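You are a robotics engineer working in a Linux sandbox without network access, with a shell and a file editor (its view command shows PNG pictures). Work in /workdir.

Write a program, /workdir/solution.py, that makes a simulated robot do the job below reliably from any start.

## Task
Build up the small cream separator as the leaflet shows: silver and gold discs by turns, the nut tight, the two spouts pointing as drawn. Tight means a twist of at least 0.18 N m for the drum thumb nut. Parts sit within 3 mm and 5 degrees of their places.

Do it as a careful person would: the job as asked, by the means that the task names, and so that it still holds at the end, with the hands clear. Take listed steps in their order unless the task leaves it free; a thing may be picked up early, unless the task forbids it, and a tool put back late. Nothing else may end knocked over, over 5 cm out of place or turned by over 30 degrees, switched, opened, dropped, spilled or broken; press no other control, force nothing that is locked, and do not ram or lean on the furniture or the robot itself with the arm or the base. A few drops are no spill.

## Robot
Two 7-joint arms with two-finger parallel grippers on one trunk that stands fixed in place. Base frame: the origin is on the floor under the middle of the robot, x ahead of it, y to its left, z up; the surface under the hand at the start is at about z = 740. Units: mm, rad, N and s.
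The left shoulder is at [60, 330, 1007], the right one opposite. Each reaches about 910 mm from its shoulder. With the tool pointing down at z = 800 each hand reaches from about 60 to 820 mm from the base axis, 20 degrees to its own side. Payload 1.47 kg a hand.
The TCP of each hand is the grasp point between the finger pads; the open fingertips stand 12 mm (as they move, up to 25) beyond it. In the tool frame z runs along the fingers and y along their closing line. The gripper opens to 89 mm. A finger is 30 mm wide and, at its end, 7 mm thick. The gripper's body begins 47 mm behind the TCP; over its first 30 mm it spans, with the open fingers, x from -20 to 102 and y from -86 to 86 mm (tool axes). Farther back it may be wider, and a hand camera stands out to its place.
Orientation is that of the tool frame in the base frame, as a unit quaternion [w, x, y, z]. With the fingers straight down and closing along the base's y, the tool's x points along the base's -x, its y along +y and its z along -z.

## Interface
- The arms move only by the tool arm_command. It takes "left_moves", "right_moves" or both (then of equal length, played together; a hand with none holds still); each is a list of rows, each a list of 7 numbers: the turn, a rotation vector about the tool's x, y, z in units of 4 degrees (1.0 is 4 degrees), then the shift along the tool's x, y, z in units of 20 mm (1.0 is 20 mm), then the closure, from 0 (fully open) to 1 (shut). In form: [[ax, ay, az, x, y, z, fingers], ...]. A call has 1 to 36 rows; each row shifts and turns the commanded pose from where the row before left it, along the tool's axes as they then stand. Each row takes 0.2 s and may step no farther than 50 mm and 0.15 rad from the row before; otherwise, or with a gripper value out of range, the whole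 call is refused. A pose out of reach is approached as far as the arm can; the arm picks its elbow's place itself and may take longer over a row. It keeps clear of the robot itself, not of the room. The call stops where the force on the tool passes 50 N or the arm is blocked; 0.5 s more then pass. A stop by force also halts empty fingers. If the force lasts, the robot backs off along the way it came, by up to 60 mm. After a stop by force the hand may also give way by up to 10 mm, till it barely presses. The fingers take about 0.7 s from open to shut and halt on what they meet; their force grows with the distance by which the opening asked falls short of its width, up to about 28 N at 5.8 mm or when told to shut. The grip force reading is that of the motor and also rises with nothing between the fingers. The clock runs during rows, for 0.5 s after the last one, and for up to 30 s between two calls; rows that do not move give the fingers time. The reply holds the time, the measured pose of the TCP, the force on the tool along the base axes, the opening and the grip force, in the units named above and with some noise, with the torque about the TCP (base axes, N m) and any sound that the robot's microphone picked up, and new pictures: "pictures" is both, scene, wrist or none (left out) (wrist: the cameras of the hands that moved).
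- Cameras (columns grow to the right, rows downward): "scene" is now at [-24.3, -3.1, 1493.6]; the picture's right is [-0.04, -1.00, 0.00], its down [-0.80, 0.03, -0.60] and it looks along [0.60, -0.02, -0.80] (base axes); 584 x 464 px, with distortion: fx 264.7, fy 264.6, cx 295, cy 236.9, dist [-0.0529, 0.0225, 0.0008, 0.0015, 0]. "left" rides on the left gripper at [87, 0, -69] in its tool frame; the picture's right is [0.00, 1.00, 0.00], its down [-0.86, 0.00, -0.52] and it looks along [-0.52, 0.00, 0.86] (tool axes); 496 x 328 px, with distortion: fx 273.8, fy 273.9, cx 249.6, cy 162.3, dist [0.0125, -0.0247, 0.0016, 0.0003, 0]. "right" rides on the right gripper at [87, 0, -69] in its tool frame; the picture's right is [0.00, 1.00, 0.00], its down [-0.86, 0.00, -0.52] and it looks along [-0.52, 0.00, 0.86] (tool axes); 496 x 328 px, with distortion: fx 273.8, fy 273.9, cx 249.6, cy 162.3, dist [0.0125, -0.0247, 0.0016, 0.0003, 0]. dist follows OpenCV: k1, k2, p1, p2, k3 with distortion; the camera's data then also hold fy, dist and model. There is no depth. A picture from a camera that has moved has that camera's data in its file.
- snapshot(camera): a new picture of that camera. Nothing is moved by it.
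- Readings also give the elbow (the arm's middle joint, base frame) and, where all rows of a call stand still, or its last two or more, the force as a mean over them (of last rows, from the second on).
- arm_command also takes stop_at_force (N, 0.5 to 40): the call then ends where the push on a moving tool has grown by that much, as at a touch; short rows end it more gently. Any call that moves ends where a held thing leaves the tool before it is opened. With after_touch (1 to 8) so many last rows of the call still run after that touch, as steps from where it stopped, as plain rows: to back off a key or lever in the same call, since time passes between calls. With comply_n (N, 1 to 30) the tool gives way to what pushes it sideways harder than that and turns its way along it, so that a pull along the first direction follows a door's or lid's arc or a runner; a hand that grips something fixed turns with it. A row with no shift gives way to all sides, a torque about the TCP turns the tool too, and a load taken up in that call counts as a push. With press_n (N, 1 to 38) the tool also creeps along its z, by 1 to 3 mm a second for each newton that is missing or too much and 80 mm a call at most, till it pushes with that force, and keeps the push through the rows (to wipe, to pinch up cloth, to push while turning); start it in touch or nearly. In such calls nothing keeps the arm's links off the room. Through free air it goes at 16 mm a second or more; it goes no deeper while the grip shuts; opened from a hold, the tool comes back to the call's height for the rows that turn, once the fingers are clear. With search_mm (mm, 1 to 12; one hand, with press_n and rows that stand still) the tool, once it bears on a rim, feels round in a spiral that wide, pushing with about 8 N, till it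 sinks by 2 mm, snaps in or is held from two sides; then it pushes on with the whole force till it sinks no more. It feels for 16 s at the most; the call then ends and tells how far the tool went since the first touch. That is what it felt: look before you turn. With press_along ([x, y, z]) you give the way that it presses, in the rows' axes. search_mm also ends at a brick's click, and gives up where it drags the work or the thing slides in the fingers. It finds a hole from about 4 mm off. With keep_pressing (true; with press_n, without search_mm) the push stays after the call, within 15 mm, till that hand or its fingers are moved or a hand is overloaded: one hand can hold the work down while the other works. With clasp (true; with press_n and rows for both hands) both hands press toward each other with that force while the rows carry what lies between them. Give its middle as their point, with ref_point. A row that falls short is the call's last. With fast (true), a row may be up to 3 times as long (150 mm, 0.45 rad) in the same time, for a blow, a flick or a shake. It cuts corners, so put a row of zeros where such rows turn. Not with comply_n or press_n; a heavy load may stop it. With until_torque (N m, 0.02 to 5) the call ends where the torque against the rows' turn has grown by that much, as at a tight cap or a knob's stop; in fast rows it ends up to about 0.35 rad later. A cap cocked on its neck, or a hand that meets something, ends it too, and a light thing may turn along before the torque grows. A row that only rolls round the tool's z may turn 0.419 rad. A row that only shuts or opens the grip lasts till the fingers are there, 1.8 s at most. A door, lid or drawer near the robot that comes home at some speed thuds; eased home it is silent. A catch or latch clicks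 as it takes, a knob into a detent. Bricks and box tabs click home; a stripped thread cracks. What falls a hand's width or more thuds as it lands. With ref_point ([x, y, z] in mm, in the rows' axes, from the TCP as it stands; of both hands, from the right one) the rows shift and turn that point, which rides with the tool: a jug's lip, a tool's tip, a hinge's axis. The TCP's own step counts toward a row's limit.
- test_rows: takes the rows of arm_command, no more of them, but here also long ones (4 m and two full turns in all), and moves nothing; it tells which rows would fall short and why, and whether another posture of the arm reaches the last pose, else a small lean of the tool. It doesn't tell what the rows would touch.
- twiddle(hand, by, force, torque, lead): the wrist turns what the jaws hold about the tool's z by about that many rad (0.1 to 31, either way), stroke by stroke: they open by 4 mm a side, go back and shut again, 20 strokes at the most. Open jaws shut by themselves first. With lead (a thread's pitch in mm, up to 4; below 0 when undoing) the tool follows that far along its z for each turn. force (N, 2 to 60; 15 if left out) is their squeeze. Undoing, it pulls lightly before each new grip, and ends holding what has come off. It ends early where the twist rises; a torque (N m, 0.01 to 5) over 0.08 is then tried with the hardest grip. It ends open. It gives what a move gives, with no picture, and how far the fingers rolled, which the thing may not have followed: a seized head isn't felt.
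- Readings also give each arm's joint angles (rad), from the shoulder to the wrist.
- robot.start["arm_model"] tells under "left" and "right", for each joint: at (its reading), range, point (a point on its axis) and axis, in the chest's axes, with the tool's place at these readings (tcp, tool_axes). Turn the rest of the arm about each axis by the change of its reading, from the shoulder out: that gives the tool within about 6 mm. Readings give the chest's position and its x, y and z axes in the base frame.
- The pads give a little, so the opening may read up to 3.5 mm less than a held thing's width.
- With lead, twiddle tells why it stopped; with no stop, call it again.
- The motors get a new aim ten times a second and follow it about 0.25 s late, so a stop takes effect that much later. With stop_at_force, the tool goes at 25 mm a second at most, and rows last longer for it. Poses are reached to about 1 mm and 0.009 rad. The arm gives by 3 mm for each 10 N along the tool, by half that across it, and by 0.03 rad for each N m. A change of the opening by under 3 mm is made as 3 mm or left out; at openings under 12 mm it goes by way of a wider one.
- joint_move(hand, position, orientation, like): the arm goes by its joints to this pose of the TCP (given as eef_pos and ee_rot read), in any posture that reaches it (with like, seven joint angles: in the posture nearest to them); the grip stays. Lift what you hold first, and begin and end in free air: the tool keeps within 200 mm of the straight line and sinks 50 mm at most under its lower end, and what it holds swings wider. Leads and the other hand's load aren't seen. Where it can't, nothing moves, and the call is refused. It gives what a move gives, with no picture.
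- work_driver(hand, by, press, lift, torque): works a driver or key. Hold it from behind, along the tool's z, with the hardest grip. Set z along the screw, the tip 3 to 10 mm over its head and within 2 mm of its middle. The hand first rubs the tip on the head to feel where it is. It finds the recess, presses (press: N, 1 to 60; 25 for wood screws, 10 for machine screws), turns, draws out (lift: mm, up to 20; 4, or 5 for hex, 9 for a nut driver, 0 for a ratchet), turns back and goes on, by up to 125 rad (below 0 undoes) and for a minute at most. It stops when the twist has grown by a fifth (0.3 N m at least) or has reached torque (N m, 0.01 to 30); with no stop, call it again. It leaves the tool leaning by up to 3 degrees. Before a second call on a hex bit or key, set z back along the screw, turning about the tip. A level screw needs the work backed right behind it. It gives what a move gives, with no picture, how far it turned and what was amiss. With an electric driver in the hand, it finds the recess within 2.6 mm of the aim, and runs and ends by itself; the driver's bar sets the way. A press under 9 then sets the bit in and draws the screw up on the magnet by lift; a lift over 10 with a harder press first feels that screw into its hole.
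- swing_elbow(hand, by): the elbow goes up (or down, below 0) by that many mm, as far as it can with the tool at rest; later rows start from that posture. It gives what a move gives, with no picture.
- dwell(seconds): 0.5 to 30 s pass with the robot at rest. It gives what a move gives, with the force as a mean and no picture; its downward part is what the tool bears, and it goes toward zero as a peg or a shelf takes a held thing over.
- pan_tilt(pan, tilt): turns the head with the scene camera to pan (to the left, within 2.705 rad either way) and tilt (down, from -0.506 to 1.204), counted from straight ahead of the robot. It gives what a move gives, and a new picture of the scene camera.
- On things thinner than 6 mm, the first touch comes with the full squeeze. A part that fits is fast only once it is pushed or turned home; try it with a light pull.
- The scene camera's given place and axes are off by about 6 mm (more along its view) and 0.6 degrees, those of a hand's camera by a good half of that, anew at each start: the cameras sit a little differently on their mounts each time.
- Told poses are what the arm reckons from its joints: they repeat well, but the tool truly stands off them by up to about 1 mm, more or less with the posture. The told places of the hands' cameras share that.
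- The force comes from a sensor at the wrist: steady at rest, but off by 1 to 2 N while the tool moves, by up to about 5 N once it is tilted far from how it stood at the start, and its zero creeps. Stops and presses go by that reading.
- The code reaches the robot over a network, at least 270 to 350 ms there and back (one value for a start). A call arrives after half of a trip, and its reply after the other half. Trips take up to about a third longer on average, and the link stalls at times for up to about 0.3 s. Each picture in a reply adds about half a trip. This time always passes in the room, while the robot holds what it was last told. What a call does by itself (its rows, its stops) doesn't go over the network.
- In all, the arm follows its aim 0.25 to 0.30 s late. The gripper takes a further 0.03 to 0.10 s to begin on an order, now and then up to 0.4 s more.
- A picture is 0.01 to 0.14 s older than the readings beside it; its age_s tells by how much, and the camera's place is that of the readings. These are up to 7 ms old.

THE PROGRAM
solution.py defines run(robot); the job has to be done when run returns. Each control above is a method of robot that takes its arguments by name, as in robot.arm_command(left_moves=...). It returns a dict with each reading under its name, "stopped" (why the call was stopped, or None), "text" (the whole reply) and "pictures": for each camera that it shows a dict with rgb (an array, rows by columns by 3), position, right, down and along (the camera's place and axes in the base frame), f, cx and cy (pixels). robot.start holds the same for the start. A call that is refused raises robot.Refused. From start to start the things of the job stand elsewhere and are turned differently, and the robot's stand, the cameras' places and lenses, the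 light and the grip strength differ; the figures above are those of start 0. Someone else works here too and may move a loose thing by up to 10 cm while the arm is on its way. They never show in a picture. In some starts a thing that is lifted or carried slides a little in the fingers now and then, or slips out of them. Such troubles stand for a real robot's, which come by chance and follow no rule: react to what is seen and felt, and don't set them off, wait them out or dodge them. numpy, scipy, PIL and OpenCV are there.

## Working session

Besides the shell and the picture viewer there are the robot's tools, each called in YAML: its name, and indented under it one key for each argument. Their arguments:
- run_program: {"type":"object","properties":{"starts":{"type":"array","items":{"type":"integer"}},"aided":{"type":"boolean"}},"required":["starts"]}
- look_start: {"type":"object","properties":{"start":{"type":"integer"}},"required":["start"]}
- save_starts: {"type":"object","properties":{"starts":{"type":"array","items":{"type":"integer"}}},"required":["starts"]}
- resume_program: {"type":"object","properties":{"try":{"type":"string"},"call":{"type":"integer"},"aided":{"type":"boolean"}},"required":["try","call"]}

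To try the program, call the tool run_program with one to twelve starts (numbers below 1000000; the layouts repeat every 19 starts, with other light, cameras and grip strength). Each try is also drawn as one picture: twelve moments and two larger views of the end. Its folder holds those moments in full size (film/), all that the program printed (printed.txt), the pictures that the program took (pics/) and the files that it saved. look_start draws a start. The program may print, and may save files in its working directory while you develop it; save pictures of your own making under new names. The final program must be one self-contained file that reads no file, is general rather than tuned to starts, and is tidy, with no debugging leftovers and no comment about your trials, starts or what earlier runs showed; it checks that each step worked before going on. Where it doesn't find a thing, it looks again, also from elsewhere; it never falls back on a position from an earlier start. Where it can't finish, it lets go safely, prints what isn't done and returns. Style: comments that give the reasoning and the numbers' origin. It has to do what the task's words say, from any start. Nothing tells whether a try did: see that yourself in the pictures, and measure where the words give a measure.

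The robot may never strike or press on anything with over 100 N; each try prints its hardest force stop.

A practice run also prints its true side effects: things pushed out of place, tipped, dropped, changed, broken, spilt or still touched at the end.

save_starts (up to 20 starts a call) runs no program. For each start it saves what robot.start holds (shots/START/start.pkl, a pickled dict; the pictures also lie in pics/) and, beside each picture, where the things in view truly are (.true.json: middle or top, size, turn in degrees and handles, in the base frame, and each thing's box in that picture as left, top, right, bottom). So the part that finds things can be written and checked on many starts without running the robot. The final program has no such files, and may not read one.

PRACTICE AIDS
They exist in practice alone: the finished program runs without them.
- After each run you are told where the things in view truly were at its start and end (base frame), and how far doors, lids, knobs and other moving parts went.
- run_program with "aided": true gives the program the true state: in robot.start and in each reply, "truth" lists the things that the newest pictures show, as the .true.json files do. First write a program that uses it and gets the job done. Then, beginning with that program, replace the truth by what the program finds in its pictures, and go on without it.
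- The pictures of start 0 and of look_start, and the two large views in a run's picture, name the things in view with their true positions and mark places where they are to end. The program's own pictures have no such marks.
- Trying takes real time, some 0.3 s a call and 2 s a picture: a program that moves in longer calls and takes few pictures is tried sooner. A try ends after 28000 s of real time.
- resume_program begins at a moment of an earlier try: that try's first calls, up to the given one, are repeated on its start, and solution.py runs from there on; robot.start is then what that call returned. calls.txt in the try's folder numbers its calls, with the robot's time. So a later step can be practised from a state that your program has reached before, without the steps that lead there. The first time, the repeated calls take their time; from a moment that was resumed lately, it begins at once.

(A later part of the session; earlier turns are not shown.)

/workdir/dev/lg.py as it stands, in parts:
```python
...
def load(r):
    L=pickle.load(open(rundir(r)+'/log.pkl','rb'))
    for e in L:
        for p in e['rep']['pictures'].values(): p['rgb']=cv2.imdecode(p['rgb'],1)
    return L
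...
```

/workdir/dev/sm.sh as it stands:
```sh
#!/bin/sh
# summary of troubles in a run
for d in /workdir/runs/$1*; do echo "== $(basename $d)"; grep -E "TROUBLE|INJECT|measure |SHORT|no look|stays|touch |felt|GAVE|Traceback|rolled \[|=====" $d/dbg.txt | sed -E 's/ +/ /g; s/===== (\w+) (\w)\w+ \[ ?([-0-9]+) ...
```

run_program:
  starts: [55,56,57,58,59,60,61,62,63,64,65,66]
  aided: true

```text
start 55: the program ran to its end; ended at 1152 s after 287 calls; force stops 0; side effects: none; picture: runs/033_start55/film.png
truly, at the start (base frame, mm): drum base middle [453.0, -41.0, 779.0], turned -79.0 degrees; cone disc middle [514.0, 292.0, 771.0], turned -79.0 degrees; cone disc middle [411.0, 362.0, 771.0], turned -79.0 degrees; cone disc middle [444.0, 189.0, 771.0], turned -79.0 degrees; cone disc middle [531.0, 206.0, 771.0], turned -79.0 degrees; cone disc middle [427.0, 276.0, 771.0], turned -79.0 degrees; top disc middle [497.0, 379.0, 775.0], turned -79.0 degrees; drum hood middle [348.0, -90.0, 770.0], turned 147.0 degrees; milk spout middle [418.0, -333.0, 759.0], turned -97.0 degrees; cream spout middle [583.0, -279.0, 759.0], turned -72.0 degrees; float chamber middle [572.0, -570.0, 762.0], turned -16.0 degrees; float middle [716.0, -198.0, 752.0], turned 105.0 degrees; milk tank middle [712.0, 253.0, 794.0], turned -156.0 degrees; drum thumb nut middle [542.0, 54.0, 746.0], turned 15.0 degrees; peg board middle [471.0, 284.0, 760.0], turned -79.0 degrees; separator stand crank middle [652.0, -50.0, 781.0], turned to 0.0 degrees (shut 0.0, open 360.0)
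truly, at the end (base frame, mm): milk spout middle [528.0, -26.0, 863.0], turned 135.0 degrees; cream spout middle [527.0, -72.0, 893.0], turned -136.0 degrees; float chamber middle [551.0, -50.0, 926.0], turned 26.0 degrees; milk tank middle [551.0, -51.0, 995.0], turned 176.0 degrees; peg board middle [471.0, 284.0, 760.0], turned -79.0 degrees
truly, parts that move: separator stand crank turns from 0 (shut) to 360 (open) degrees: 0 at the start, 0 to 0 on the way, 0 at the end
Trouble: the right hand stopped short (stopped in row 11 (right hand): the held thing left the tool; the commanded pose is now the measured one).
Trouble: the right hand stopped short (stopped in row 5 (right hand): the held thing left the tool; the commanded pose is now the measured one).
Trouble: the right hand stopped short (stopped in row 13 (right hand): the held thing left the tool; the commanded pose is now the measured one).
The separator is built up.
calls 287 cpu 145.1

start 56: the program ran to its end; ended at 846 s after 231 calls; force stops 0; side effects: none; picture: runs/033_start56/film.png
truly, at the start (base frame, mm): drum base middle [478.0, -17.0, 779.0], turned -67.0 degrees; cone disc middle [550.0, 186.0, 771.0], turned -99.0 degrees; cone disc middle [477.0, 287.0, 771.0], turned -99.0 degrees; cone disc middle [449.0, 114.0, 771.0], turned -99.0 degrees; cone disc middle [536.0, 99.0, 771.0], turned -99.0 degrees; cone disc middle [463.0, 201.0, 771.0], turned -99.0 degrees; top disc middle [564.0, 273.0, 775.0], turned -99.0 degrees; drum hood middle [473.0, -121.0, 770.0], turned -109.0 degrees; milk spout middle [439.0, -311.0, 759.0], turned 79.0 degrees; cream spout middle [625.0, -300.0, 759.0], turned 58.0 degrees; float chamber middle [594.0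, -580.0, 762.0], turned 86.0 degrees; float middle [465.0, -468.0, 752.0], turned 144.0 degrees; milk tank middle [792.0, 110.0, 794.0], turned 26.0 degrees; drum thumb nut middle [591.0, 13.0, 746.0], turned -115.0 degrees; peg board middle [507.0, 193.0, 760.0], turned -99.0 degrees
truly, at the end (base frame, mm): milk spout middle [577.0, -76.0, 863.0], turned 135.0 degrees; cream spout middle [576.0, -124.0, 893.0], turned -135.0 degrees; float chamber middle [600.0, -100.0, 926.0], turned 125.0 degrees; milk tank middle [600.0, -99.0, 995.0], turned 5.0 degrees
truly, parts that move: separator stand crank turns from 0 (shut) to 360 (open) degrees: 0 at the start, 0 to 0 on the way, 0 at the end
The separator is built up.
calls 231 cpu 43.1

start 57: the program ran to its end; ended at 809 s after 225 calls; force stops 0; side effects: none; picture: runs/033_start57/film.png
truly, at the start (base frame, mm): drum base middle [410.0, 112.0, 779.0], turned 74.0 degrees; cone disc middle [485.0, 314.0, 771.0], turned -110.0 degrees; cone disc middle [431.0, 426.0, 771.0], turned -110.0 degrees; cone disc middle [372.0, 261.0, 771.0], turned -110.0 degrees; cone disc middle [455.0, 231.0, 771.0], turned -110.0 degrees; cone disc middle [402.0, 343.0, 771.0], turned -110.0 degrees; top disc middle [514.0, 396.0, 775.0], turned -110.0 degrees; drum hood middle [409.0, -40.0, 770.0], turned -78.0 degrees; milk spout middle [408.0, -219.0, 759.0], turned -87.0 degrees; cream spout middle [589.0, -114.0, 760.0], turned 176.0 degrees; float chamber middle [492.0, -398.0, 762.0], turned -10.0 degrees; float middle [641.0, -352.0, 752.0], turned 78.0 degrees; milk tank middle [798.0, 233.0, 794.0], turned 46.0 degrees; drum thumb nut middle [525.0, 149.0, 746.0], turned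 -61.0 degrees; peg board middle [443.0, 328.0, 760.0], turned -110.0 degrees; separator stand crank middle [652.0, 0.0, 781.0], turned to 0.0 degrees (shut 0.0, open 360.0)
truly, at the end (base frame, mm): milk spout middle [526.0, 23.0, 863.0], turned 135.0 degrees; cream spout middle [527.0, -23.0, 893.0], turned -135.0 degrees; float chamber middle [550.0, 0.0, 926.0], turned 31.0 degrees; milk tank middle [550.0, 0.0, 995.0], turned 19.0 degrees; peg board middle [443.0, 328.0, 760.0], turned -110.0 degrees
truly, parts that move: separator stand crank turns from 0 (shut) to 360 (open) degrees: 0 at the start, 0 to 0 on the way, 0 at the end
The separator is built up.
calls 225 cpu 43.6

start 58: the program ran to its end; ended at 962 s after 250 calls; force stops 0; side effects: none; picture: runs/033_start58/film.png
truly, at the start (base frame, mm): drum base middle [636.0, -55.0, 779.0], turned 158.0 degrees; cone disc middle [413.0, 195.0, 771.0], turned -96.0 degrees; cone disc middle [335.0, 292.0, 771.0], turned -96.0 degrees; cone disc middle [316.0, 117.0, 771.0], turned -96.0 degrees; cone disc middle [403.0, 107.0, 771.0], turned -96.0 degrees; cone disc middle [325.0, 204.0, 771.0], turned -96.0 degrees; top disc middle [422.0, 282.0, 775.0], turned -96.0 degrees; drum hood middle [362.0, -87.0, 770.0], turned -31.0 degrees; milk spout middle [354.0, -312.0, 759.0], turned 140.0 degrees; cream spout middle [572.0, -276.0, 759.0], turned 118.0 degrees; float chamber middle [372.0, -524.0, 762.0], turned -131.0 degrees; float middle [615.0, -474.0, 752.0], turned -20.0 degrees; milk tank middle [659.0, 218.0, 794.0], turned -96.0 degrees; drum thumb nut middle [537.0, 39.0, 746.0], turned -44.0 degrees; peg board middle [369.0, 199.0, 760.0],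 turned -96.0 degrees; separator stand crank middle [602.0, -100.0, 781.0], turned to 0.0 degrees (shut 0.0, open 360.0)
truly, at the end (base frame, mm): milk spout middle [477.0, -76.0, 863.0], turned 135.0 degrees; cream spout middle [478.0, -122.0, 893.0], turned -134.0 degrees; float chamber middle [501.0, -100.0, 926.0], turned -71.0 degrees; milk tank middle [500.0, -100.0, 995.0], turned -101.0 degrees
truly, parts that move: separator stand crank turns from 0 (shut) to 360 (open) degrees: 0 at the start, 0 to 0 on the way, -0 at the end
Trouble: the left hand stopped short (stopped in row 6 (left hand): the held thing left the tool; the commanded pose is now the measured one).
The separator is built up.
calls 250 cpu 90.3

start 59: the program ran to its end; ended at 921 s after 245 calls; force stops 0; side effects: none; picture: runs/033_start59/film.png
truly, at the start (base frame, mm): drum base middle [429.0, -51.0, 779.0], turned -92.0 degrees; cone disc middle [526.0, 154.0, 771.0], turned -90.0 degrees; cone disc middle [438.0, 241.0, 771.0], turned -90.0 degrees; cone disc middle [438.0, 65.0, 771.0], turned -90.0 degrees; cone disc middle [526.0, 66.0, 771.0], turned -90.0 degrees; cone disc middle [438.0, 153.0, 771.0], turned -90.0 degrees; top disc middle [526.0, 242.0, 775.0], turned -90.0 degrees; drum hood middle [724.0, -17.0, 770.0], turned 121.0 degrees; milk spout middle [447.0, -206.0, 759.0], turned 80.0 degrees; cream spout middle [711.0, -259.0, 759.0], turned -93.0 degrees; float chamber middle [488.0, -602.0, 762.0], turned 23.0 degrees; float middle [671.0, -399.0, 752.0], turned -160.0 degrees; milk tank middle [806.0, 225.0, 794.0], turned -151.0 degrees; drum thumb nut middle [641.0, 65.0, 746.0], turned 158.0 degrees; peg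 board middle [482.0, 153.0, 760.0], turned -90.0 degrees; separator stand crank middle [702.0, -150.0, 781.0], turned to 0.0 degrees (shut 0.0, open 360.0)
truly, at the end (base frame, mm): milk spout middle [577.0, -127.0, 863.0], turned 135.0 degrees; cream spout middle [577.0, -174.0, 893.0], turned -135.0 degrees; float chamber middle [601.0, -150.0, 926.0], turned 65.0 degrees; milk tank middle [600.0, -150.0, 995.0], turned -155.0 degrees
truly, parts that move: separator stand crank turns from 0 (shut) to 360 (open) degrees: 0 at the start, 0 to 0 on the way, 0 at the end
Trouble: the left hand stopped short (stopped in row 6 (left hand): the held thing left the tool; the commanded pose is now the measured one).
The separator is built up.
calls 245 cpu 100.7

start 60: the program ran to its end; ended at 2895 s after 381 calls; force stops 0; side effects: none; picture: runs/033_start60/film.png
truly, at the start (base frame, mm): drum base middle [524.0, -147.0, 779.0], turned -25.0 degrees; cone disc middle [581.0, 196.0, 771.0], turned -87.0 degrees; cone disc middle [488.0, 279.0, 771.0], turned -87.0 degrees; cone disc middle [497.0, 103.0, 771.0], turned -87.0 degrees; cone disc middle [585.0, 108.0, 771.0], turned -87.0 degrees; cone disc middle [493.0, 191.0, 771.0], turned -87.0 degrees; top disc middle [576.0, 283.0, 775.0], turned -87.0 degrees; drum hood middle [486.0, -253.0, 770.0], turned 71.0 degrees; milk spout middle [511.0, -396.0, 759.0], turned -180.0 degrees; cream spout middle [730.0, -329.0, 759.0], turned -160.0 degrees; float chamber middle [489.0, -544.0, 762.0], turned 171.0 degrees; float middle [784.0, -461.0, 752.0], turned -84.0 degrees; milk tank middle [908.0, 171.0, 794.0], turned 68.0 degrees; drum thumb nut middle [546.0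, -26.0, 746.0], turned -127.0 degrees; peg board middle [537.0, 193.0, 760.0], turned -87.0 degrees
truly, at the end (base frame, mm): drum base middle [650.0, -100.0, 874.0], turned -9.0 degrees; cone disc middle [650.0, -101.0, 873.0], turned -123.0 degrees; cone disc middle [650.0, -101.0, 868.0], turned -63.0 degrees; cone disc middle [650.0, -101.0, 853.0], turned -120.0 degrees; cone disc middle [650.0, -101.0, 863.0], turned -123.0 degrees; top disc middle [650.0, -101.0, 883.0], turned -93.0 degrees; drum hood middle [651.0, -101.0, 873.0], turned 70.0 degrees; milk spout middle [511.0, -396.0, 759.0], turned -180.0 degrees; cream spout middle [730.0, -329.0, 759.0], turned -160.0 degrees; float chamber middle [489.0, -544.0, 762.0], turned 171.0 degrees; float middle [784.0, -461.0, 752.0], turned -84.0 degrees; milk tank middle [908.0, 171.0, 794.0], turned 68.0 degrees; drum thumb nut middle [650.0, -101.0, 910.0], turned -145.0 degrees
truly, parts that move: separator stand crank turns from 0 (shut) to 360 (open) degrees: 0 at the start, 0 to 0 on the way, 0 at the end
Trouble: the right hand stopped short (stopped in row 5 (right hand): the held thing left the tool; the commanded pose is now the measured one).
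Trouble: the nut does not come tight.
Trouble: the nut does not come tight.
Trouble: the nut does not come tight.
Trouble: the nut does not come tight.
Trouble: the nut does not come tight.
Not done: thumb nut, milk spout, cream spout, float chamber, float, milk tank.
calls 381 cpu 51.5

start 61: the program ran to its end; ended at 1012 s after 277 calls; force stops 0; side effects: none; picture: runs/033_start61/film.png
truly, at the start (base frame, mm): drum base middle [722.0, 67.0, 779.0], turned 114.0 degrees; cone disc middle [477.0, 66.0, 771.0], turned -89.0 degrees; cone disc middle [388.0, 153.0, 771.0], turned -89.0 degrees; cone disc middle [390.0, -23.0, 771.0], turned -89.0 degrees; cone disc middle [478.0, -22.0, 771.0], turned -89.0 degrees; cone disc middle [389.0, 65.0, 771.0], turned -89.0 degrees; top disc middle [476.0, 154.0, 775.0], turned -89.0 degrees; drum hood middle [447.0, -172.0, 770.0], turned 50.0 degrees; milk spout middle [404.0, -370.0, 759.0], turned -89.0 degrees; cream spout middle [632.0, -340.0, 759.0], turned 18.0 degrees; float chamber middle [427.0, -589.0, 762.0], turned 78.0 degrees; float middle [653.0, -488.0, 752.0], turned -1.0 degrees; milk tank middle [689.0, 247.0, 794.0], turned -167.0 degrees; drum thumb nut middle [767.0, -48.0, 746.0], turned -103.0 degrees; peg board middle [433.0, 66.0, 760.0], turned -89.0 degrees; separator stand crank middle [652.0, -150.0, 781.0], turned to 0.0 degrees (shut 0.0, open 360.0)
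truly, at the end (base frame, mm): milk spout middle [528.0, -128.0, 863.0], turned 135.0 degrees; cream spout middle [527.0, -174.0, 893.0], turned -134.0 degrees; float chamber middle [550.0, -150.0, 926.0], turned 124.0 degrees; milk tank middle [550.0, -150.0, 995.0], turned 156.0 degrees
truly, parts that move: separator stand crank turns from 0 (shut) to 360 (open) degrees: 0 at the start, 0 to 0 on the way, 0 at the end
Trouble: the left hand stopped short (stopped in row 14 (left hand): the held thing left the tool; the commanded pose is now the measured one).
Trouble: the fingers met something over the milk spout.
The separator is built up.
calls 277 cpu 68.2

start 62: the program ran to its end; ended at 905 s after 247 calls; force stops 0; side effects: none; picture: runs/033_start62/film.png
truly, at the start (base frame, mm): drum base middle [423.0, -84.0, 779.0], turned -87.0 degrees; cone disc middle [558.0, 109.0, 771.0], turned -96.0 degrees; cone disc middle [479.0, 205.0, 771.0], turned -96.0 degrees; cone disc middle [462.0, 30.0, 771.0], turned -96.0 degrees; cone disc middle [549.0, 21.0, 771.0], turned -96.0 degrees; cone disc middle [470.0, 117.0, 771.0], turned -96.0 degrees; top disc middle [567.0, 196.0, 775.0], turned -96.0 degrees; drum hood middle [448.0, -221.0, 770.0], turned -5.0 degrees; milk spout middle [465.0, -399.0, 759.0], turned -51.0 degrees; cream spout middle [690.0, -317.0, 759.0], turned -73.0 degrees; float chamber middle [500.0, -635.0, 762.0], turned 64.0 degrees; float middle [710.0, -473.0, 752.0], turned 58.0 degrees; milk tank middle [758.0, 204.0, 794.0], turned 126.0 degrees; drum thumb nut middle [784.0, -68.0, 746.0], turned 78.0 degrees; peg board middle [514.0, 113.0, 760.0], turned -96.0 degrees; separator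 stand crank middle [702.0, -150.0, 781.0], turned to 0.0 degrees (shut 0.0, open 360.0)
truly, at the end (base frame, mm): milk spout middle [577.0, -127.0, 863.0], turned 135.0 degrees; cream spout middle [577.0, -172.0, 893.0], turned -135.0 degrees; float chamber middle [600.0, -150.0, 926.0], turned 108.0 degrees; milk tank middle [600.0, -150.0, 995.0], turned 94.0 degrees
truly, parts that move: separator stand crank turns from 0 (shut) to 360 (open) degrees: 0 at the start, 0 to 0 on the way, 0 at the end
The separator is built up.
calls 247 cpu 46.7

start 63: the program ran to its end; ended at 872 s after 235 calls; force stops 0; side effects: none; picture: runs/033_start63/film.png
truly, at the start (base frame, mm): drum base middle [415.0, -105.0, 779.0], turned 53.0 degrees; cone disc middle [478.0, 151.0, 771.0], turned -88.0 degrees; cone disc middle [387.0, 235.0, 771.0], turned -88.0 degrees; cone disc middle [393.0, 60.0, 771.0], turned -88.0 degrees; cone disc middle [481.0, 63.0, 771.0], turned -88.0 degrees; cone disc middle [390.0, 148.0, 771.0], turned -88.0 degrees; top disc middle [475.0, 239.0, 775.0], turned -88.0 degrees; drum hood middle [662.0, -196.0, 770.0], turned 165.0 degrees; milk spout middle [406.0, -332.0, 759.0], turned 116.0 degrees; cream spout middle [624.0, -361.0, 759.0], turned 143.0 degrees; float chamber middle [534.0, -673.0, 762.0], turned 8.0 degrees; float middle [629.0, -553.0, 752.0], turned -118.0 degrees; milk tank middle [751.0, 137.0, 794.0], turned -84.0 degrees; drum thumb nut middle [542.0, -35.0, 746.0], turned 168.0 degrees; peg board middle [434.0, 149.0, 760.0], turned -88.0 degrees; separator stand crank middle [652.0, -150.0, 781.0], turned to 0.0 degrees (shut 0.0, open 360.0)
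truly, at the end (base frame, mm): milk spout middle [527.0, -126.0, 863.0], turned 135.0 degrees; cream spout middle [526.0, -173.0, 893.0], turned -135.0 degrees; float chamber middle [550.0, -150.0, 926.0], turned 54.0 degrees; milk tank middle [549.0, -150.0, 995.0], turned -113.0 degrees
truly, parts that move: separator stand crank turns from 0 (shut) to 360 (open) degrees: 0 at the start, 0 to 0 on the way, 0 at the end
The separator is built up.
calls 235 cpu 42.7

start 64: the program ran to its end; ended at 849 s after 230 calls; force stops 0; side effects: none; picture: runs/033_start64/film.png
truly, at the start (base frame, mm): drum base middle [455.0, 27.0, 779.0], turned -25.0 degrees; cone disc middle [596.0, 251.0, 771.0], turned -98.0 degrees; cone disc middle [521.0, 350.0, 771.0], turned -98.0 degrees; cone disc middle [497.0, 175.0, 771.0], turned -98.0 degrees; cone disc middle [584.0, 163.0, 771.0], turned -98.0 degrees; cone disc middle [509.0, 262.0, 771.0], turned -98.0 degrees; top disc middle [608.0, 338.0, 775.0], turned -98.0 degrees; drum hood middle [474.0, -125.0, 770.0], turned -48.0 degrees; milk spout middle [511.0, -291.0, 759.0], turned -104.0 degrees; cream spout middle [714.0, -236.0, 759.0], turned -94.0 degrees; float chamber middle [459.0, -501.0, 762.0], turned 144.0 degrees; float middle [619.0, -446.0, 752.0], turned -145.0 degrees; milk tank middle [778.0, -13.0, 794.0], turned 27.0 degrees; drum thumb nut middle [576.0, 1.0, 746.0], turned 107.0 degrees; peg board middle [553.0, 256.0, 760.0], turned -98.0 degrees
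truly, at the end (base frame, mm): drum base middle [600.0, -100.0, 874.0], turned -1.0 degrees; cone disc middle [599.0, -100.0, 864.0], turned -128.0 degrees; cone disc middle [599.0, -100.0, 869.0], turned -98.0 degrees; cone disc middle [600.0, -101.0, 859.0], turned -112.0 degrees; cone disc middle [600.0, -100.0, 874.0], turned -81.0 degrees; top disc middle [600.0, -100.0, 883.0], turned -141.0 degrees; drum hood middle [600.0, -101.0, 873.0], turned -91.0 degrees; milk spout middle [577.0, -77.0, 863.0], turned 136.0 degrees; cream spout middle [577.0, -123.0, 893.0], turned -136.0 degrees; float chamber middle [600.0, -100.0, 926.0], turned -179.0 degrees; milk tank middle [601.0, -99.0, 995.0], turned 27.0 degrees; drum thumb nut middle [600.0, -100.0, 910.0], turned 162.0 degrees
truly, parts that move: separator stand crank turns from 0 (shut) to 360 (open) degrees: 0 at the start, 0 to 0 on the way, 0 at the end
The separator is built up.
calls 230 cpu 44.9

start 65: the program ran to its end; ended at 892 s after 240 calls; force stops 0; side effects: none; picture: runs/033_start65/film.png
truly, at the start (base frame, mm): drum base middle [734.0, -29.0, 779.0], turned 73.0 degrees; cone disc middle [505.0, 100.0, 771.0], turned -92.0 degrees; cone disc middle [420.0, 191.0, 771.0], turned -92.0 degrees; cone disc middle [414.0, 15.0, 771.0], turned -92.0 degrees; cone disc middle [502.0, 12.0, 771.0], turned -92.0 degrees; cone disc middle [417.0, 103.0, 771.0], turned -92.0 degrees; top disc middle [508.0, 188.0, 775.0], turned -92.0 degrees; drum hood middle [486.0, -93.0, 770.0], turned 38.0 degrees; milk spout middle [517.0, -273.0, 759.0], turned -67.0 degrees; cream spout middle [709.0, -299.0, 759.0], turned -114.0 degrees; float chamber middle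 [532.0, -549.0, 762.0], turned -162.0 degrees; float middle [723.0, -524.0, 752.0], turned 165.0 degrees; milk tank middle [715.0, 322.0, 794.0], turned -180.0 degrees; drum thumb nut middle [607.0, 30.0, 746.0], turned 74.0 degrees; peg board middle [461.0, 101.0, 760.0], turned -92.0 degrees
truly, at the end (base frame, mm): milk spout middle [577.0, -78.0, 863.0], turned 136.0 degrees; cream spout middle [577.0, -124.0, 893.0], turned -135.0 degrees; float chamber middle [601.0, -101.0, 926.0], turned -124.0 degrees; milk tank middle [600.0, -100.0, 995.0], turned 144.0 degrees
truly, parts that move: separator stand crank turns from 0 (shut) to 360 (open) degrees: 0 at the start, 0 to 0 on the way, 0 at the end
Trouble: the fingers met something over the cream spout.
The separator is built up.
calls 240 cpu 45.8

start 66: the program ran to its end; ended at 869 s after 240 calls; force stops 0; side effects: none; picture: runs/033_start66/film.png
truly, at the start (base frame, mm): drum base middle [485.0, 8.0, 779.0], turned -147.0 degrees; cone disc middle [572.0, 209.0, 771.0], turned -85.0 degrees; cone disc middle [477.0, 289.0, 771.0], turned -85.0 degrees; cone disc middle [492.0, 114.0, 771.0], turned -85.0 degrees; cone disc middle [580.0, 121.0, 771.0], turned -85.0 degrees; cone disc middle [485.0, 201.0, 771.0], turned -85.0 degrees; top disc middle [565.0, 296.0, 775.0], turned -85.0 degrees; drum hood middle [512.0, -120.0, 770.0], turned 153.0 degrees; milk spout middle [531.0, -309.0, 759.0], turned 165.0 degrees; cream spout middle [753.0, -320.0, 759.0], turned 131.0 degrees; float chamber middle [611.0, -558.0, 762.0], turned 67.0 degrees; float middle [758.0, -508.0, 752.0], turned -11.0 degrees; milk tank middle [730.0, 226.0, 794.0], turned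 89.0 degrees; drum thumb nut middle [565.0, -9.0, 746.0], turned 171.0 degrees; peg board middle [529.0, 205.0, 760.0], turned -85.0 degrees
truly, at the end (base frame, mm): milk spout middle [627.0, -77.0, 863.0], turned 137.0 degrees; cream spout middle [627.0, -123.0, 893.0], turned -135.0 degrees; float chamber middle [650.0, -100.0, 926.0], turned 99.0 degrees; milk tank middle [650.0, -100.0, 995.0], turned 71.0 degrees
truly, parts that move: separator stand crank turns from 0 (shut) to 360 (open) degrees: 0 at the start, 0 to 0 on the way, 0 at the end
Trouble: the drum base is not where it was.
The separator is built up.
calls 240 cpu 44.5
```

```bash
cd /workdir/dev; ./sm.sh 033 | grep -v "^== 033_start60" | head -70; sed -n '/===== nut/,$p' ../runs/033_start60/dbg.txt | cut -c1-260 | head -70
```

```text
== 033_start55
[122] =hood:r(349,-90)
[129] !! right hand SLIP 11
[141] measure hood [389.8 -61.4 769.6] tip 0.1 low -0.1 0.9
[141] =hood:r(389,-61)
[183] =milk:r(399,-251)
[188] !! right hand SLIP 5
[197] measure milk [ 421.6 -296.6 758.6] tip 0.1 low -0.5 0.9
[197] =milk:r(452,-252)
[211] =cream:r(555,-198)
[217] !! right hand SLIP 13
[234] measure cream [ 532.7 -201.6 759.0] tip 0.2 low -0.1 0.9
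[234] =cream:r(555,-250)
== 033_start56
== 033_start57
== 033_start58
[220] =tank:l(660,216)
[227] !! left hand SLIP 6
[235] measure tank [637.7 170.1 794.1] tip 0.3 low 0.2 0.6
[235] =tank:l(638,169)
== 033_start59
[216] =tank:l(805,226)
[224] !! left hand SLIP 6
[232] measure tank [777.8 157.1 793.9] tip 0.7 low -0.2 0.6
[232] =tank:l(776,157)
[140] =nut:r(544,-27)
[145] !! right hand SLIP 5
[155] measure nut [557.8 -94.4 745.4] tip 1.0 low -1.2 1.0
[155] =nut:r(552,-92)
[167] =nut:r(540,-79)
[206] !! nut does not come tight 
[215] =nut:r(648,-100)
[249] !! nut does not come tight 
[257] =nut:r(649,-100)
[291] !! nut does not come tight 
[299] =nut:r(649,-100)
[333] !! nut does not come tight 
[342] =nut:r(649,-100)
[376] !! nut does not come tight 
== 033_start61
[29] =base:l(724,64)
[35] !! left hand SLIP 14
[49] measure base [604.5 -62.0 784.5 ] tip 10.6 low 0.0 0.8
[50] =base:r(604,-69)
[67] felt -0.2 [0.7 0.2 0.1] 14.1
[70] =silver:r(390,-22)
[199] =milk:r(440,-297)
[202] !! fingers met something over the milk spout 
[208] =milk:r(410,-245)
== 033_start62
== 033_start63
== 033_start64
== 033_start65
[177] =cream:r(708,-216)
[180] !! fingers met something over the cream spout 
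[186] =cream:r(707,-162)
== 033_start66
[27] =base:r(485,7)
[30] !! drum base is not where it was 
[37] =base:r(510,26)
[140] ===== nut right [544.66 -27.72 768.2   31.96   0.     0.  ] [ 650.18 -100.7   930.78   21.24    0.      0.  ] -57.29
[141] look nut [ 0.22  1.57 -0.01] 1.0 1.0
[143] down 0.97 1.29
[144] gap 26.5 27.4 [ 0.1  0.1 -0.1]
[144] shut [ 0.32  0.39 -0.  ] 0.94 0.07
[145]   TEXT arm_command ['stopped in row 5 (right hand): the held thing left the tool; the commanded pose is now the measured one']
[145] TROUBLE the right hand stopped short (stopped in row 5 (right hand): the held thing left the tool; the commanded pose is now the measured one) 
[151] search ['nut'] [545.4 -25.9 740. ] 0
[152]   strays nut [([558.0, -94.0, 747.0], 1.0), ([497.0, 186.0, 747.0], 0.6), ([491.0, 274.0, 747.0], 0.53), ([611.0, 81.0, 746.0], 0.8), ([475.0, 74.0, 746.0], 0.71), ([563.0, -93.0, 746.0], 1.0)]
[155]   measure nut [557.88 -94.49 745.45] tip 1.06 low -1.29 1.0
[155] ===== nut right [552.9  -92.14 772.32 -24.68  32.     0.  ] [535.86 -76.21 772.32 -42.48  32.     0.  ] -22.56
[156] look nut [ 0.   -0.08 -0.01] 1.0 1.0
[158] down 0.93 1.3
[159] gap 26.8 27.5 [-0.1  1.2 -1.2]
[159] shut [ 0.03 -0.58 -0.  ] 0.82 0.08
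[160] held [-0.67  0.02  0.31] tip 1.06 0.96 0.91 0.82 26.8
[161] held [-0.44  0.41  0.64] tip 0.96 0.93 0.66 0.82 26.8
[162] held [-0.37  0.07  0.81] tip 0.75 0.98 0.59 0.82 26.8
[165] placed -0.1 [-0.6  1.  -1. ] 26.8 [0. 0. 0.]
[167] ===== nut right [540.08 -79.79 768.2  127.54   0.     0.  ] [ 650.18 -100.7   930.78   51.24    0.      0.  ] -45.57
[168] look nut [-0.93  0.18 -0.02] 1.0 1.0
[170] down 0.94 1.29
[171] gap 26.8 27.7 [ 0.2 -0.1  0.1]
[171] shut [-0.84 -0.15 -0.  ] 0.91 0.04
[172] held [-0.71 -0.06  0.69] tip 0.43 1.0 0.92 0.91 26.8
[173] held [-1.69  0.73  0.67] tip 0.47 0.99 0.46 0.91 26.8
[174] held [-0.62  0.02  0.61] tip 0.41 0.95 0.94 0.91 26.8
[176] placed 0.88 [-0.3  0.2  0.1] 26.8 [0. 0. 0.]
[178] twiddle None 10.0 [ 650.5  -100.6   932.2    18.53    1.13   -0.18] nut [ 0.19 -0.37  0.14] 0.96
[181] twiddle None 10.0 [ 648.8  -100.7   932.6   -15.18   -0.54   -0.3 ] nut [-0.11 -0.41  0.65] 0.92
[184] twiddle None 10.0 [ 650.   -100.5   932.8   -48.78   -0.47   -0.34] nut [-0.05 -0.11  0.07] 0.96
[187] twiddle None 10.0 [ 648.9  -100.3   930.8   -82.13   -0.87    0.3 ] nut [-0.32 -0.11 -0.1 ] 0.97
[190] twiddle None 10.0 [ 649.7  -100.1   934.2  -115.83    0.1    -0.06] nut [ 0.06 -0.13  0.04] 0.96
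[193] twiddle None 10.0 [ 649.7  -101.2   933.2    30.86   -0.68    0.54] nut [ 0.27 -0.39  0.41] 0.95
[196] twiddle None 10.0 [648.6  -99.7  931.7   -2.52  -0.58   0.33] nut [0.08 0.54 0.28] 0.91
[199] twiddle None 10.0 [649.8  -99.4  933.5  -35.75  -0.4    0.11] nut [0.35 0.47 0.2 ] 0.82
[202] twiddle None 10.0 [ 650.   -100.5   932.7   -68.9    -0.61    0.28] nut [ 0.01 -0.07 -0.07] 0.95
[205] twiddle None 10.0 [ 649.9   -99.8   934.5  -102.09   -0.13   -0.34] nut [ 0.16 -0.01  0.71] 0.98
[206] TROUBLE the nut does not come tight 
[213] check nut [-0.    0.    0.57] tip 0.79 0.96 0.98
[214] check nut [0.   0.   0.15] tip 0.22 0.94 1.0
[215] check nut [0.   0.   1.03] tip 0.53 0.96 0.97
[215] ===== nut right [ 648.88 -100.83  931.03   -8.73    0.      0.  ] [ 650.18 -100.7   930.78   -8.76    0.      0.  ] -52.7
[216] look nut [ 0.14  0.36 -0.01] 0.97 0.96
[218] down 0.92 1.29
[219] gap 26.5 27.0 [-0.1 -0.1  0.3]
[219] shut [ 0.33 -0.33 -0.  ] 0.85 0.17
[221] twiddle None 10.0 [ 649.6  -100.4   930.7   -41.73    0.14   -0.68] nut [0.13 0.22 0.52] 0.94
[224] twiddle None 10.0 [ 649.2  -101.    931.8   -75.3     0.14   -0.18] nut [-0.31 -0.08  0.39] 0.93
[227] twiddle None 10.0 [ 648.4   -99.6   930.9  -108.23   -0.16   -0.03] nut [-0.36  0.1   0.27] 0.96
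[230] twiddle None 10.0 [ 649.8  -100.7   933.1  -141.46    0.18    0.18] nut [ 0.24 -0.39 -0.03] 0.89
[233] twiddle None 10.0 [ 649.7  -101.1   932.7     4.82   -0.67    0.37] nut [ 0.07 -0.4   0.3 ] 0.92
[236] twiddle None 10.0 [ 649.2  -100.6   932.    -28.38    0.11    0.03] nut [-0.21 -0.42  0.43] 0.95
[239] twiddle None 10.0 [ 649.   -100.1   932.7   -61.69   -0.12   -0.47] nut [-0.24 -0.09  0.65] 0.95
[242] twiddle None 10.0 [ 649.8  -100.1   932.2   -94.46    0.17   -0.16] nut [-0.02 -0.12 -0.17] 0.97
[245] twiddle None 10.0 [ 648.8  -101.5   932.8  -127.54    0.05    0.1 ] nut [ 0.01 -0.07 -0.09] 0.94
[248] twiddle None 10.0 [ 649.   -100.4   931.8    18.89   -0.04   -0.23] nut [-0.07  0.02  0.91] 0.97
[249] TROUBLE the nut does not come tight 
[255] check nut [ 0.   -0.    1.44] tip 0.11 0.94 0.98
[256] check nut [-0.   -0.    0.89] tip 1.11 0.94 1.0
[257] check nut [-0.   -0.    0.56] tip 0.99 0.95 0.99
[257] ===== nut right [ 649.11 -100.74  930.91  -38.72    0.      0.  ] [ 650.18 -100.7   930.78  -38.76    0.      0.  ] -47.9
[258] look nut [-0.44 -0.12 -0.  ] 0.92 0.96
[260] down 0.95 1.29
[261] gap 26.0 27.3 [0.2 0.4 2.6]
[261] shut [ 0.04 -0.17 -0.  ] 0.92 0.14
[263] twiddle None 10.0 [ 648.1  -100.3   933.8   -71.86   -0.28    1.36] nut [ 0.07 -0.03  0.04] 0.96
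[266] twiddle None 10.0 [ 650.1  -100.5   932.5  -105.21   -0.39   -0.13] nut [ 0.3  -0.13  0.06] 0.97
[269] twiddle None 10.0 [ 650.5  -100.2   931.8  -138.68   -0.39   -0.71] nut [-0.18  0.28  0.71] 0.91
[272] twiddle None 10.0 [ 649.4  -100.7   933.2     7.8    -0.04   -0.57] nut [ 0.06 -0.44  0.51] 0.94
```

```bash
cd /workdir/dev; cat lg.py; python3 - <<'EOF'
import pickle
L=pickle.load(open('/workdir/runs/033_start60/log.pkl','rb'))
for e in L[139:182]:
    t=[x for x in e['rep'].get('truth',[]) or [] if 'nut' in str(x.get('name'))]
    print(e['n'],e['call'],e['tag'],[{k:v for k,v in x.items() if k not in('box','name')} for x in t][:1])
print(L[176]['rep']['text'][-600:])
EOF
grep -h -B1 -m3 "twiddle" ../runs/033_start5[5-8]/dbg.txt | cut -c1-200
```

```text
import os; os.environ['OMP_NUM_THREADS']='1'; os.environ['OPENBLAS_NUM_THREADS']='1'
import pickle,glob,json,numpy as np,cv2
from PIL import Image
np.set_printoptions(precision=2,suppress=True,linewidth=200)
def rundir(r):
    r=str(r); a,_,b=r.partition(':'); return glob.glob(f'/workdir/runs/{int(a):03d}_start{b or "*"}')[0]
def load(r):
    L=pickle.load(open(rundir(r)+'/log.pkl','rb'))
    for e in L:
        for p in e['rep']['pictures'].values(): p['rgb']=cv2.imdecode(p['rgb'],1)
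    return L
def sheet(ims,out,cols,labels=None):
    H=max(i.shape[0] for i in ims);W=max(i.shape[1] for i in ims)
    ims=[np.ascontiguousarray(np.pad(i,((0,H-i.shape[0]),(0,W-i.shape[1]),(0,0)))) for i in ims]
    for i,l in zip(ims,labels or []): cv2.putText(i,str(l),(3,15),0,.5,(255,0,255),2)
    while len(ims)%cols: ims.append(ims[0]*0)
    Image.fromarray(np.vstack([np.hstack(ims[i:i+cols]) for i in range(0,len(ims),cols)])).save(out)
if __name__=='__main__':
    import sys
    # lg.py run sel scale cols [crop]
    L=load(sys.argv[1]); sel=sys.argv[2].split(','); sc=float(sys.argv[3]); cols=int(sys.argv[4])
    rng=[range(int(s.split('-')[0]),int(s.split('-')[1])+1) for s in sel if '-' in s]
    crop=[int(v) for v in sys.argv[5].split(',')] if len(sys.argv)>5 else None
    ims=[];lab=[]
    for e in L:
        if e['tag'] in sel or str(e['n']) in sel or any(e['n'] in r for r in rng):
            for c,p in e['rep']['pictures'].items():
                im=p['rgb']
                if crop: im=im[crop[1]:crop[3],crop[0]:crop[2]]
                ims.append(cv2.resize(im,None,fx=sc,fy=sc,interpolation=cv2.INTER_CUBIC if sc>=1 else cv2.INTER_AREA)); lab.append(f"{e['n']} {e['tag']}")
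    sheet(ims,'/workdir/tmp/a.png',cols,lab)
140 arm_command check [{'centre': [546.0, -26.0, 746.0], 'size': [27.0, 27.0, 13.0], 'yaw': -127.0, 'tilt': 0, 'foot_top_z': [740.0, 753.0]}]
141 arm_command look [{'centre': [546.0, -26.0, 746.0], 'size': [27.0, 27.0, 13.0], 'yaw': -127.0, 'tilt': 0, 'foot_top_z': [740.0, 753.0]}]
142 arm_command down [{'centre': [546.0, -26.0, 746.0], 'size': [27.0, 27.0, 13.0], 'yaw': -127.0, 'tilt': 0, 'foot_top_z': [740.0, 753.0]}]
143 arm_command down [{'centre': [546.0, -26.0, 746.0], 'size': [27.0, 27.0, 13.0], 'yaw': -127.0, 'tilt': 0, 'foot_top_z': [740.0, 753.0]}]
144 arm_command shut [{'centre': [545.0, -26.0, 747.0], 'size': [27.0, 27.0, 13.0], 'yaw': -127.0, 'tilt': 0, 'foot_top_z': [740.0, 753.0]}]
145 arm_command lift [{'centre': [559.0, -94.0, 746.0], 'size': [27.0, 27.0, 13.0], 'yaw': 151.0, 'tilt': 180, 'foot_top_z': [740.0, 753.0]}]
146 joint_move recover [{'centre': [559.0, -94.0, 746.0], 'size': [27.0, 27.0, 13.0], 'yaw': 151.0, 'tilt': 180, 'foot_top_z': [740.0, 753.0]}]
147 arm_command release [{'centre': [559.0, -94.0, 746.0], 'size': [27.0, 27.0, 13.0], 'yaw': 151.0, 'tilt': 180, 'foot_top_z': [740.0, 753.0]}]
148 arm_command release [{'centre': [559.0, -94.0, 746.0], 'size': [27.0, 27.0, 13.0], 'yaw': 151.0, 'tilt': 180, 'foot_top_z': [740.0, 753.0]}]
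149 arm_command release [{'centre': [559.0, -94.0, 746.0], 'size': [27.0, 27.0, 13.0], 'yaw': 151.0, 'tilt': 180, 'foot_top_z': [740.0, 753.0]}]
150 joint_move release [{'centre': [559.0, -94.0, 746.0], 'size': [27.0, 27.0, 13.0], 'yaw': 151.0, 'tilt': 180, 'foot_top_z': [740.0, 753.0]}]
151 joint_move release [{'centre': [559.0, -94.0, 746.0], 'size': [27.0, 27.0, 13.0], 'yaw': 151.0, 'tilt': 180, 'foot_top_z': [740.0, 753.0]}]
152 arm_command search [{'centre': [559.0, -94.0, 746.0], 'size': [27.0, 27.0, 13.0], 'yaw': 151.0, 'tilt': 180, 'foot_top_z': [740.0, 753.0]}]
153 arm_command measure [{'centre': [559.0, -94.0, 746.0], 'size': [27.0, 27.0, 13.0], 'yaw': 151.0, 'tilt': 180, 'foot_top_z': [740.0, 753.0]}]
154 arm_command measure [{'centre': [559.0, -94.0, 746.0], 'size': [27.0, 27.0, 13.0], 'yaw': 151.0, 'tilt': 180, 'foot_top_z': [740.0, 753.0]}]
155 arm_command measure [{'centre': [559.0, -94.0, 746.0], 'size': [27.0, 27.0, 13.0], 'yaw': 151.0, 'tilt': 180, 'foot_top_z': [740.0, 753.0]}]
156 arm_command look [{'centre': [559.0, -94.0, 746.0], 'size': [27.0, 27.0, 13.0], 'yaw': 151.0, 'tilt': 180, 'foot_top_z': [740.0, 753.0]}]
157 arm_command down [{'centre': [559.0, -94.0, 746.0], 'size': [27.0, 27.0, 13.0], 'yaw': 151.0, 'tilt': 180, 'foot_top_z': [740.0, 753.0]}]
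158 arm_command down [{'centre': [559.0, -94.0, 746.0], 'size': [27.0, 27.0, 13.0], 'yaw': 151.0, 'tilt': 180, 'foot_top_z': [740.0, 753.0]}]
159 arm_command shut [{'centre': [558.0, -95.0, 747.0], 'size': [27.0, 27.0, 13.0], 'yaw': 150.0, 'tilt': 180, 'foot_top_z': [740.0, 753.0]}]
160 arm_command lift [{'centre': [558.0, -95.0, 776.0], 'size': [27.0, 27.0, 13.0], 'yaw': 150.0, 'tilt': 180, 'foot_top_z': [770.0, 783.0]}]
161 arm_command hover [{'centre': [540.0, -79.0, 791.0], 'size': [27.0, 27.0, 13.0], 'yaw': 133.0, 'tilt': 180, 'foot_top_z': [785.0, 798.0]}]
162 arm_command place [{'centre': [540.0, -79.0, 778.0], 'size': [27.0, 27.0, 13.0], 'yaw': 133.0, 'tilt': 180, 'foot_top_z': [771.0, 784.0]}]
163 arm_command place [{'centre': [541.0, -80.0, 776.0], 'size': [27.0, 27.0, 13.0], 'yaw': 133.0, 'tilt': 180, 'foot_top_z': [769.0, 782.0]}]
164 arm_command place [{'centre': [541.0, -80.0, 761.0], 'size': [27.0, 27.0, 13.0], 'yaw': 133.0, 'tilt': 180, 'foot_top_z': [754.0, 767.0]}]
165 arm_command place [{'centre': [541.0, -79.0, 747.0], 'size': [27.0, 27.0, 13.0], 'yaw': 133.0, 'tilt': 180, 'foot_top_z': [740.0, 753.0]}]
166 arm_command release [{'centre': [541.0, -79.0, 746.0], 'size': [27.0, 27.0, 13.0], 'yaw': 132.0, 'tilt': 180, 'foot_top_z': [740.0, 753.0]}]
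167 arm_command release [{'centre': [541.0, -79.0, 746.0], 'size': [27.0, 27.0, 13.0], 'yaw': 132.0, 'tilt': 180, 'foot_top_z': [740.0, 753.0]}]
168 arm_command look [{'centre': [541.0, -79.0, 746.0], 'size': [27.0, 27.0, 13.0], 'yaw': 132.0, 'tilt': 180, 'foot_top_z': [740.0, 753.0]}]
169 arm_command down [{'centre': [541.0, -79.0, 746.0], 'size': [27.0, 27.0, 13.0], 'yaw': 132.0, 'tilt': 180, 'foot_top_z': [740.0, 753.0]}]
170 arm_command down [{'centre': [541.0, -79.0, 746.0], 'size': [27.0, 27.0, 13.0], 'yaw': 132.0, 'tilt': 180, 'foot_top_z': [740.0, 753.0]}]
171 arm_command shut [{'centre': [540.0, -80.0, 746.0], 'size': [27.0, 27.0, 13.0], 'yaw': 133.0, 'tilt': 180, 'foot_top_z': [740.0, 753.0]}]
172 arm_command lift [{'centre': [539.0, -80.0, 777.0], 'size': [27.0, 27.0, 13.0], 'yaw': 133.0, 'tilt': 180, 'foot_top_z': [770.0, 783.0]}]
173 arm_command hover [{'centre': [650.0, -101.0, 940.0], 'size': [27.0, 27.0, 13.0], 'yaw': 57.0, 'tilt': 180, 'foot_top_z': [934.0, 947.0]}]
174 arm_command place [{'centre': [650.0, -100.0, 927.0], 'size': [27.0, 27.0, 13.0], 'yaw': 56.0, 'tilt': 179, 'foot_top_z': [920.0, 934.0]}]
175 arm_command place [{'centre': [650.0, -100.0, 925.0], 'size': [27.0, 27.0, 13.0], 'yaw': 57.0, 'tilt': 179, 'foot_top_z': [918.0, 931.0]}]
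176 arm_command place [{'centre': [650.0, -100.0, 910.0], 'size': [27.0, 27.0, 13.0], 'yaw': 57.0, 'tilt': 180, 'foot_top_z': [903.0, 917.0]}]
177 twiddle nut [{'centre': [650.0, -101.0, 910.0], 'size': [27.0, 27.0, 13.0], 'yaw': -155.0, 'tilt': 180, 'foot_top_z': [903.0, 916.0]}]
178 snapshot nut [{'centre': [650.0, -101.0, 910.0], 'size': [27.0, 27.0, 13.0], 'yaw': -155.0, 'tilt': 180, 'foot_top_z': [903.0, 916.0]}]
179 arm_command nut [{'centre': [650.0, -101.0, 910.0], 'size': [27.0, 27.0, 13.0], 'yaw': -155.0, 'tilt': 180, 'foot_top_z': [903.0, 916.0]}]
180 twiddle nut [{'centre': [650.0, -101.0, 910.0], 'size': [27.0, 27.0, 13.0], 'yaw': -2.0, 'tilt': 180, 'foot_top_z': [903.0, 916.0]}]
181 snapshot nut [{'centre': [650.0, -101.0, 910.0], 'size': [27.0, 27.0, 13.0], 'yaw': -2.0, 'tilt': 180, 'foot_top_z': [903.0, 916.0]}]
182 arm_command nut [{'centre': [650.0, -101.0, 910.0], 'size': [27.0, 27.0, 13.0], 'yaw': -2.0, 'tilt': 180, 'foot_top_z': [903.0, 916.0]}]
int angles: [-0.665, -0.396, -0.017, 2.136, -0.009, 1.4, 0.019]
left_elbow: [7.9, 291.1, 1298.0]
right_eef_pos: [650.5, -100.6, 932.2]
right_ee_rot: [0.0, 0.987, 0.161, 0.01]
right_wrist_force: [0.0, 0.2, -0.1]
right_mean force: [0.05, 0.23, -0.03]
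right_torque: [-0.03, 0.0, 0.0]
right_finger_gap: 40.8
right_finger_force: 0.0
right_joint angles: [0.204, 0.592, 0.237, 1.34, -0.147, 1.206, 0.129]
right_elbow: [259.1, -276.1, 1222.0]
chest position: [0.1, -0.1, 1007.1]
chest axes: [[1.0, 0.0, 0.0], [0.0, 1.0, 0.0], [0.0, 0.0, 1.0]]
head pan, tilt: [-0.101, 0.918]
fingers rolled: 10.001
strokes: 5
[163] placed 9.68 [-0.2  0.1  0. ] 26.8 [0. 0. 0.]
[165] twiddle None 10.0 [549.7  -50.7  938.6   -3.79   0.57   0.25] nut [ 0.01 -0.13  6.65] 0.91
[168] twiddle None 10.0 [550.1  -50.7  929.9  -37.09  -0.29   0.87] nut [ 0.01 -0.07  3.13] 0.99
[171] twiddle None 10.0 [549.2  -50.4  928.9  -70.46   0.1   -0.35] nut [-0.13 -0.11  0.35] 0.98
--
[146] placed 10.72 [ 1.5  0.2 -0.1] 26.4 [0. 0. 0.]
[148] twiddle None 10.0 [ 600.2  -100.2   938.7   -10.1    -0.21   -0.25] nut [0.05 0.01 6.29] 0.99
[151] twiddle None 10.0 [ 599.5  -100.    929.9   -43.18   -0.04    0.72] nut [-0.04 -0.12  2.98] 0.98
[153]   TEXT twiddle ['stopped: the twist at the wrist rose to the torque asked for']
--
[140] placed 9.22 [-0.2  0.4  0.3] 26.4 [0. 0. 0.]
[142] twiddle None 10.0 [549.7   -0.7  938.5  -67.57   0.32   0.76] nut [-0.01 -0.01  6.5 ] 0.97
[145] twiddle None 10.0 [ 548.9    -1.3   930.6  -100.71   -0.28    0.38] nut [-0.1  -0.02  3.35] 0.99
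[147]   TEXT twiddle ['stopped: the twist at the wrist rose to the torque asked for']
--
[147] placed 9.81 [-0.1 -0.3  0.3] 26.9 [0. 0. 0.]
[149] twiddle None 10.0 [499.5  -99.4  939.2   -5.39   0.04  -0.92] nut [0.06 0.13 7.4 ] 0.98
[152] twiddle None 10.0 [500.3  -99.8  930.   -38.64  -0.04   0.11] nut [0.08 0.06 4.11] 0.95
[155] twiddle None 10.0 [499.9  -99.5  930.5  -72.02  -0.84   0.38] nut [0.18 0.06 1.07] 0.96
```

```bash
cd /workdir/dev; python3 lg.py 33:60 141,143,156,158,168,170,172,174,178 2 3 130,90,370,328
```

```text
(no output)
```

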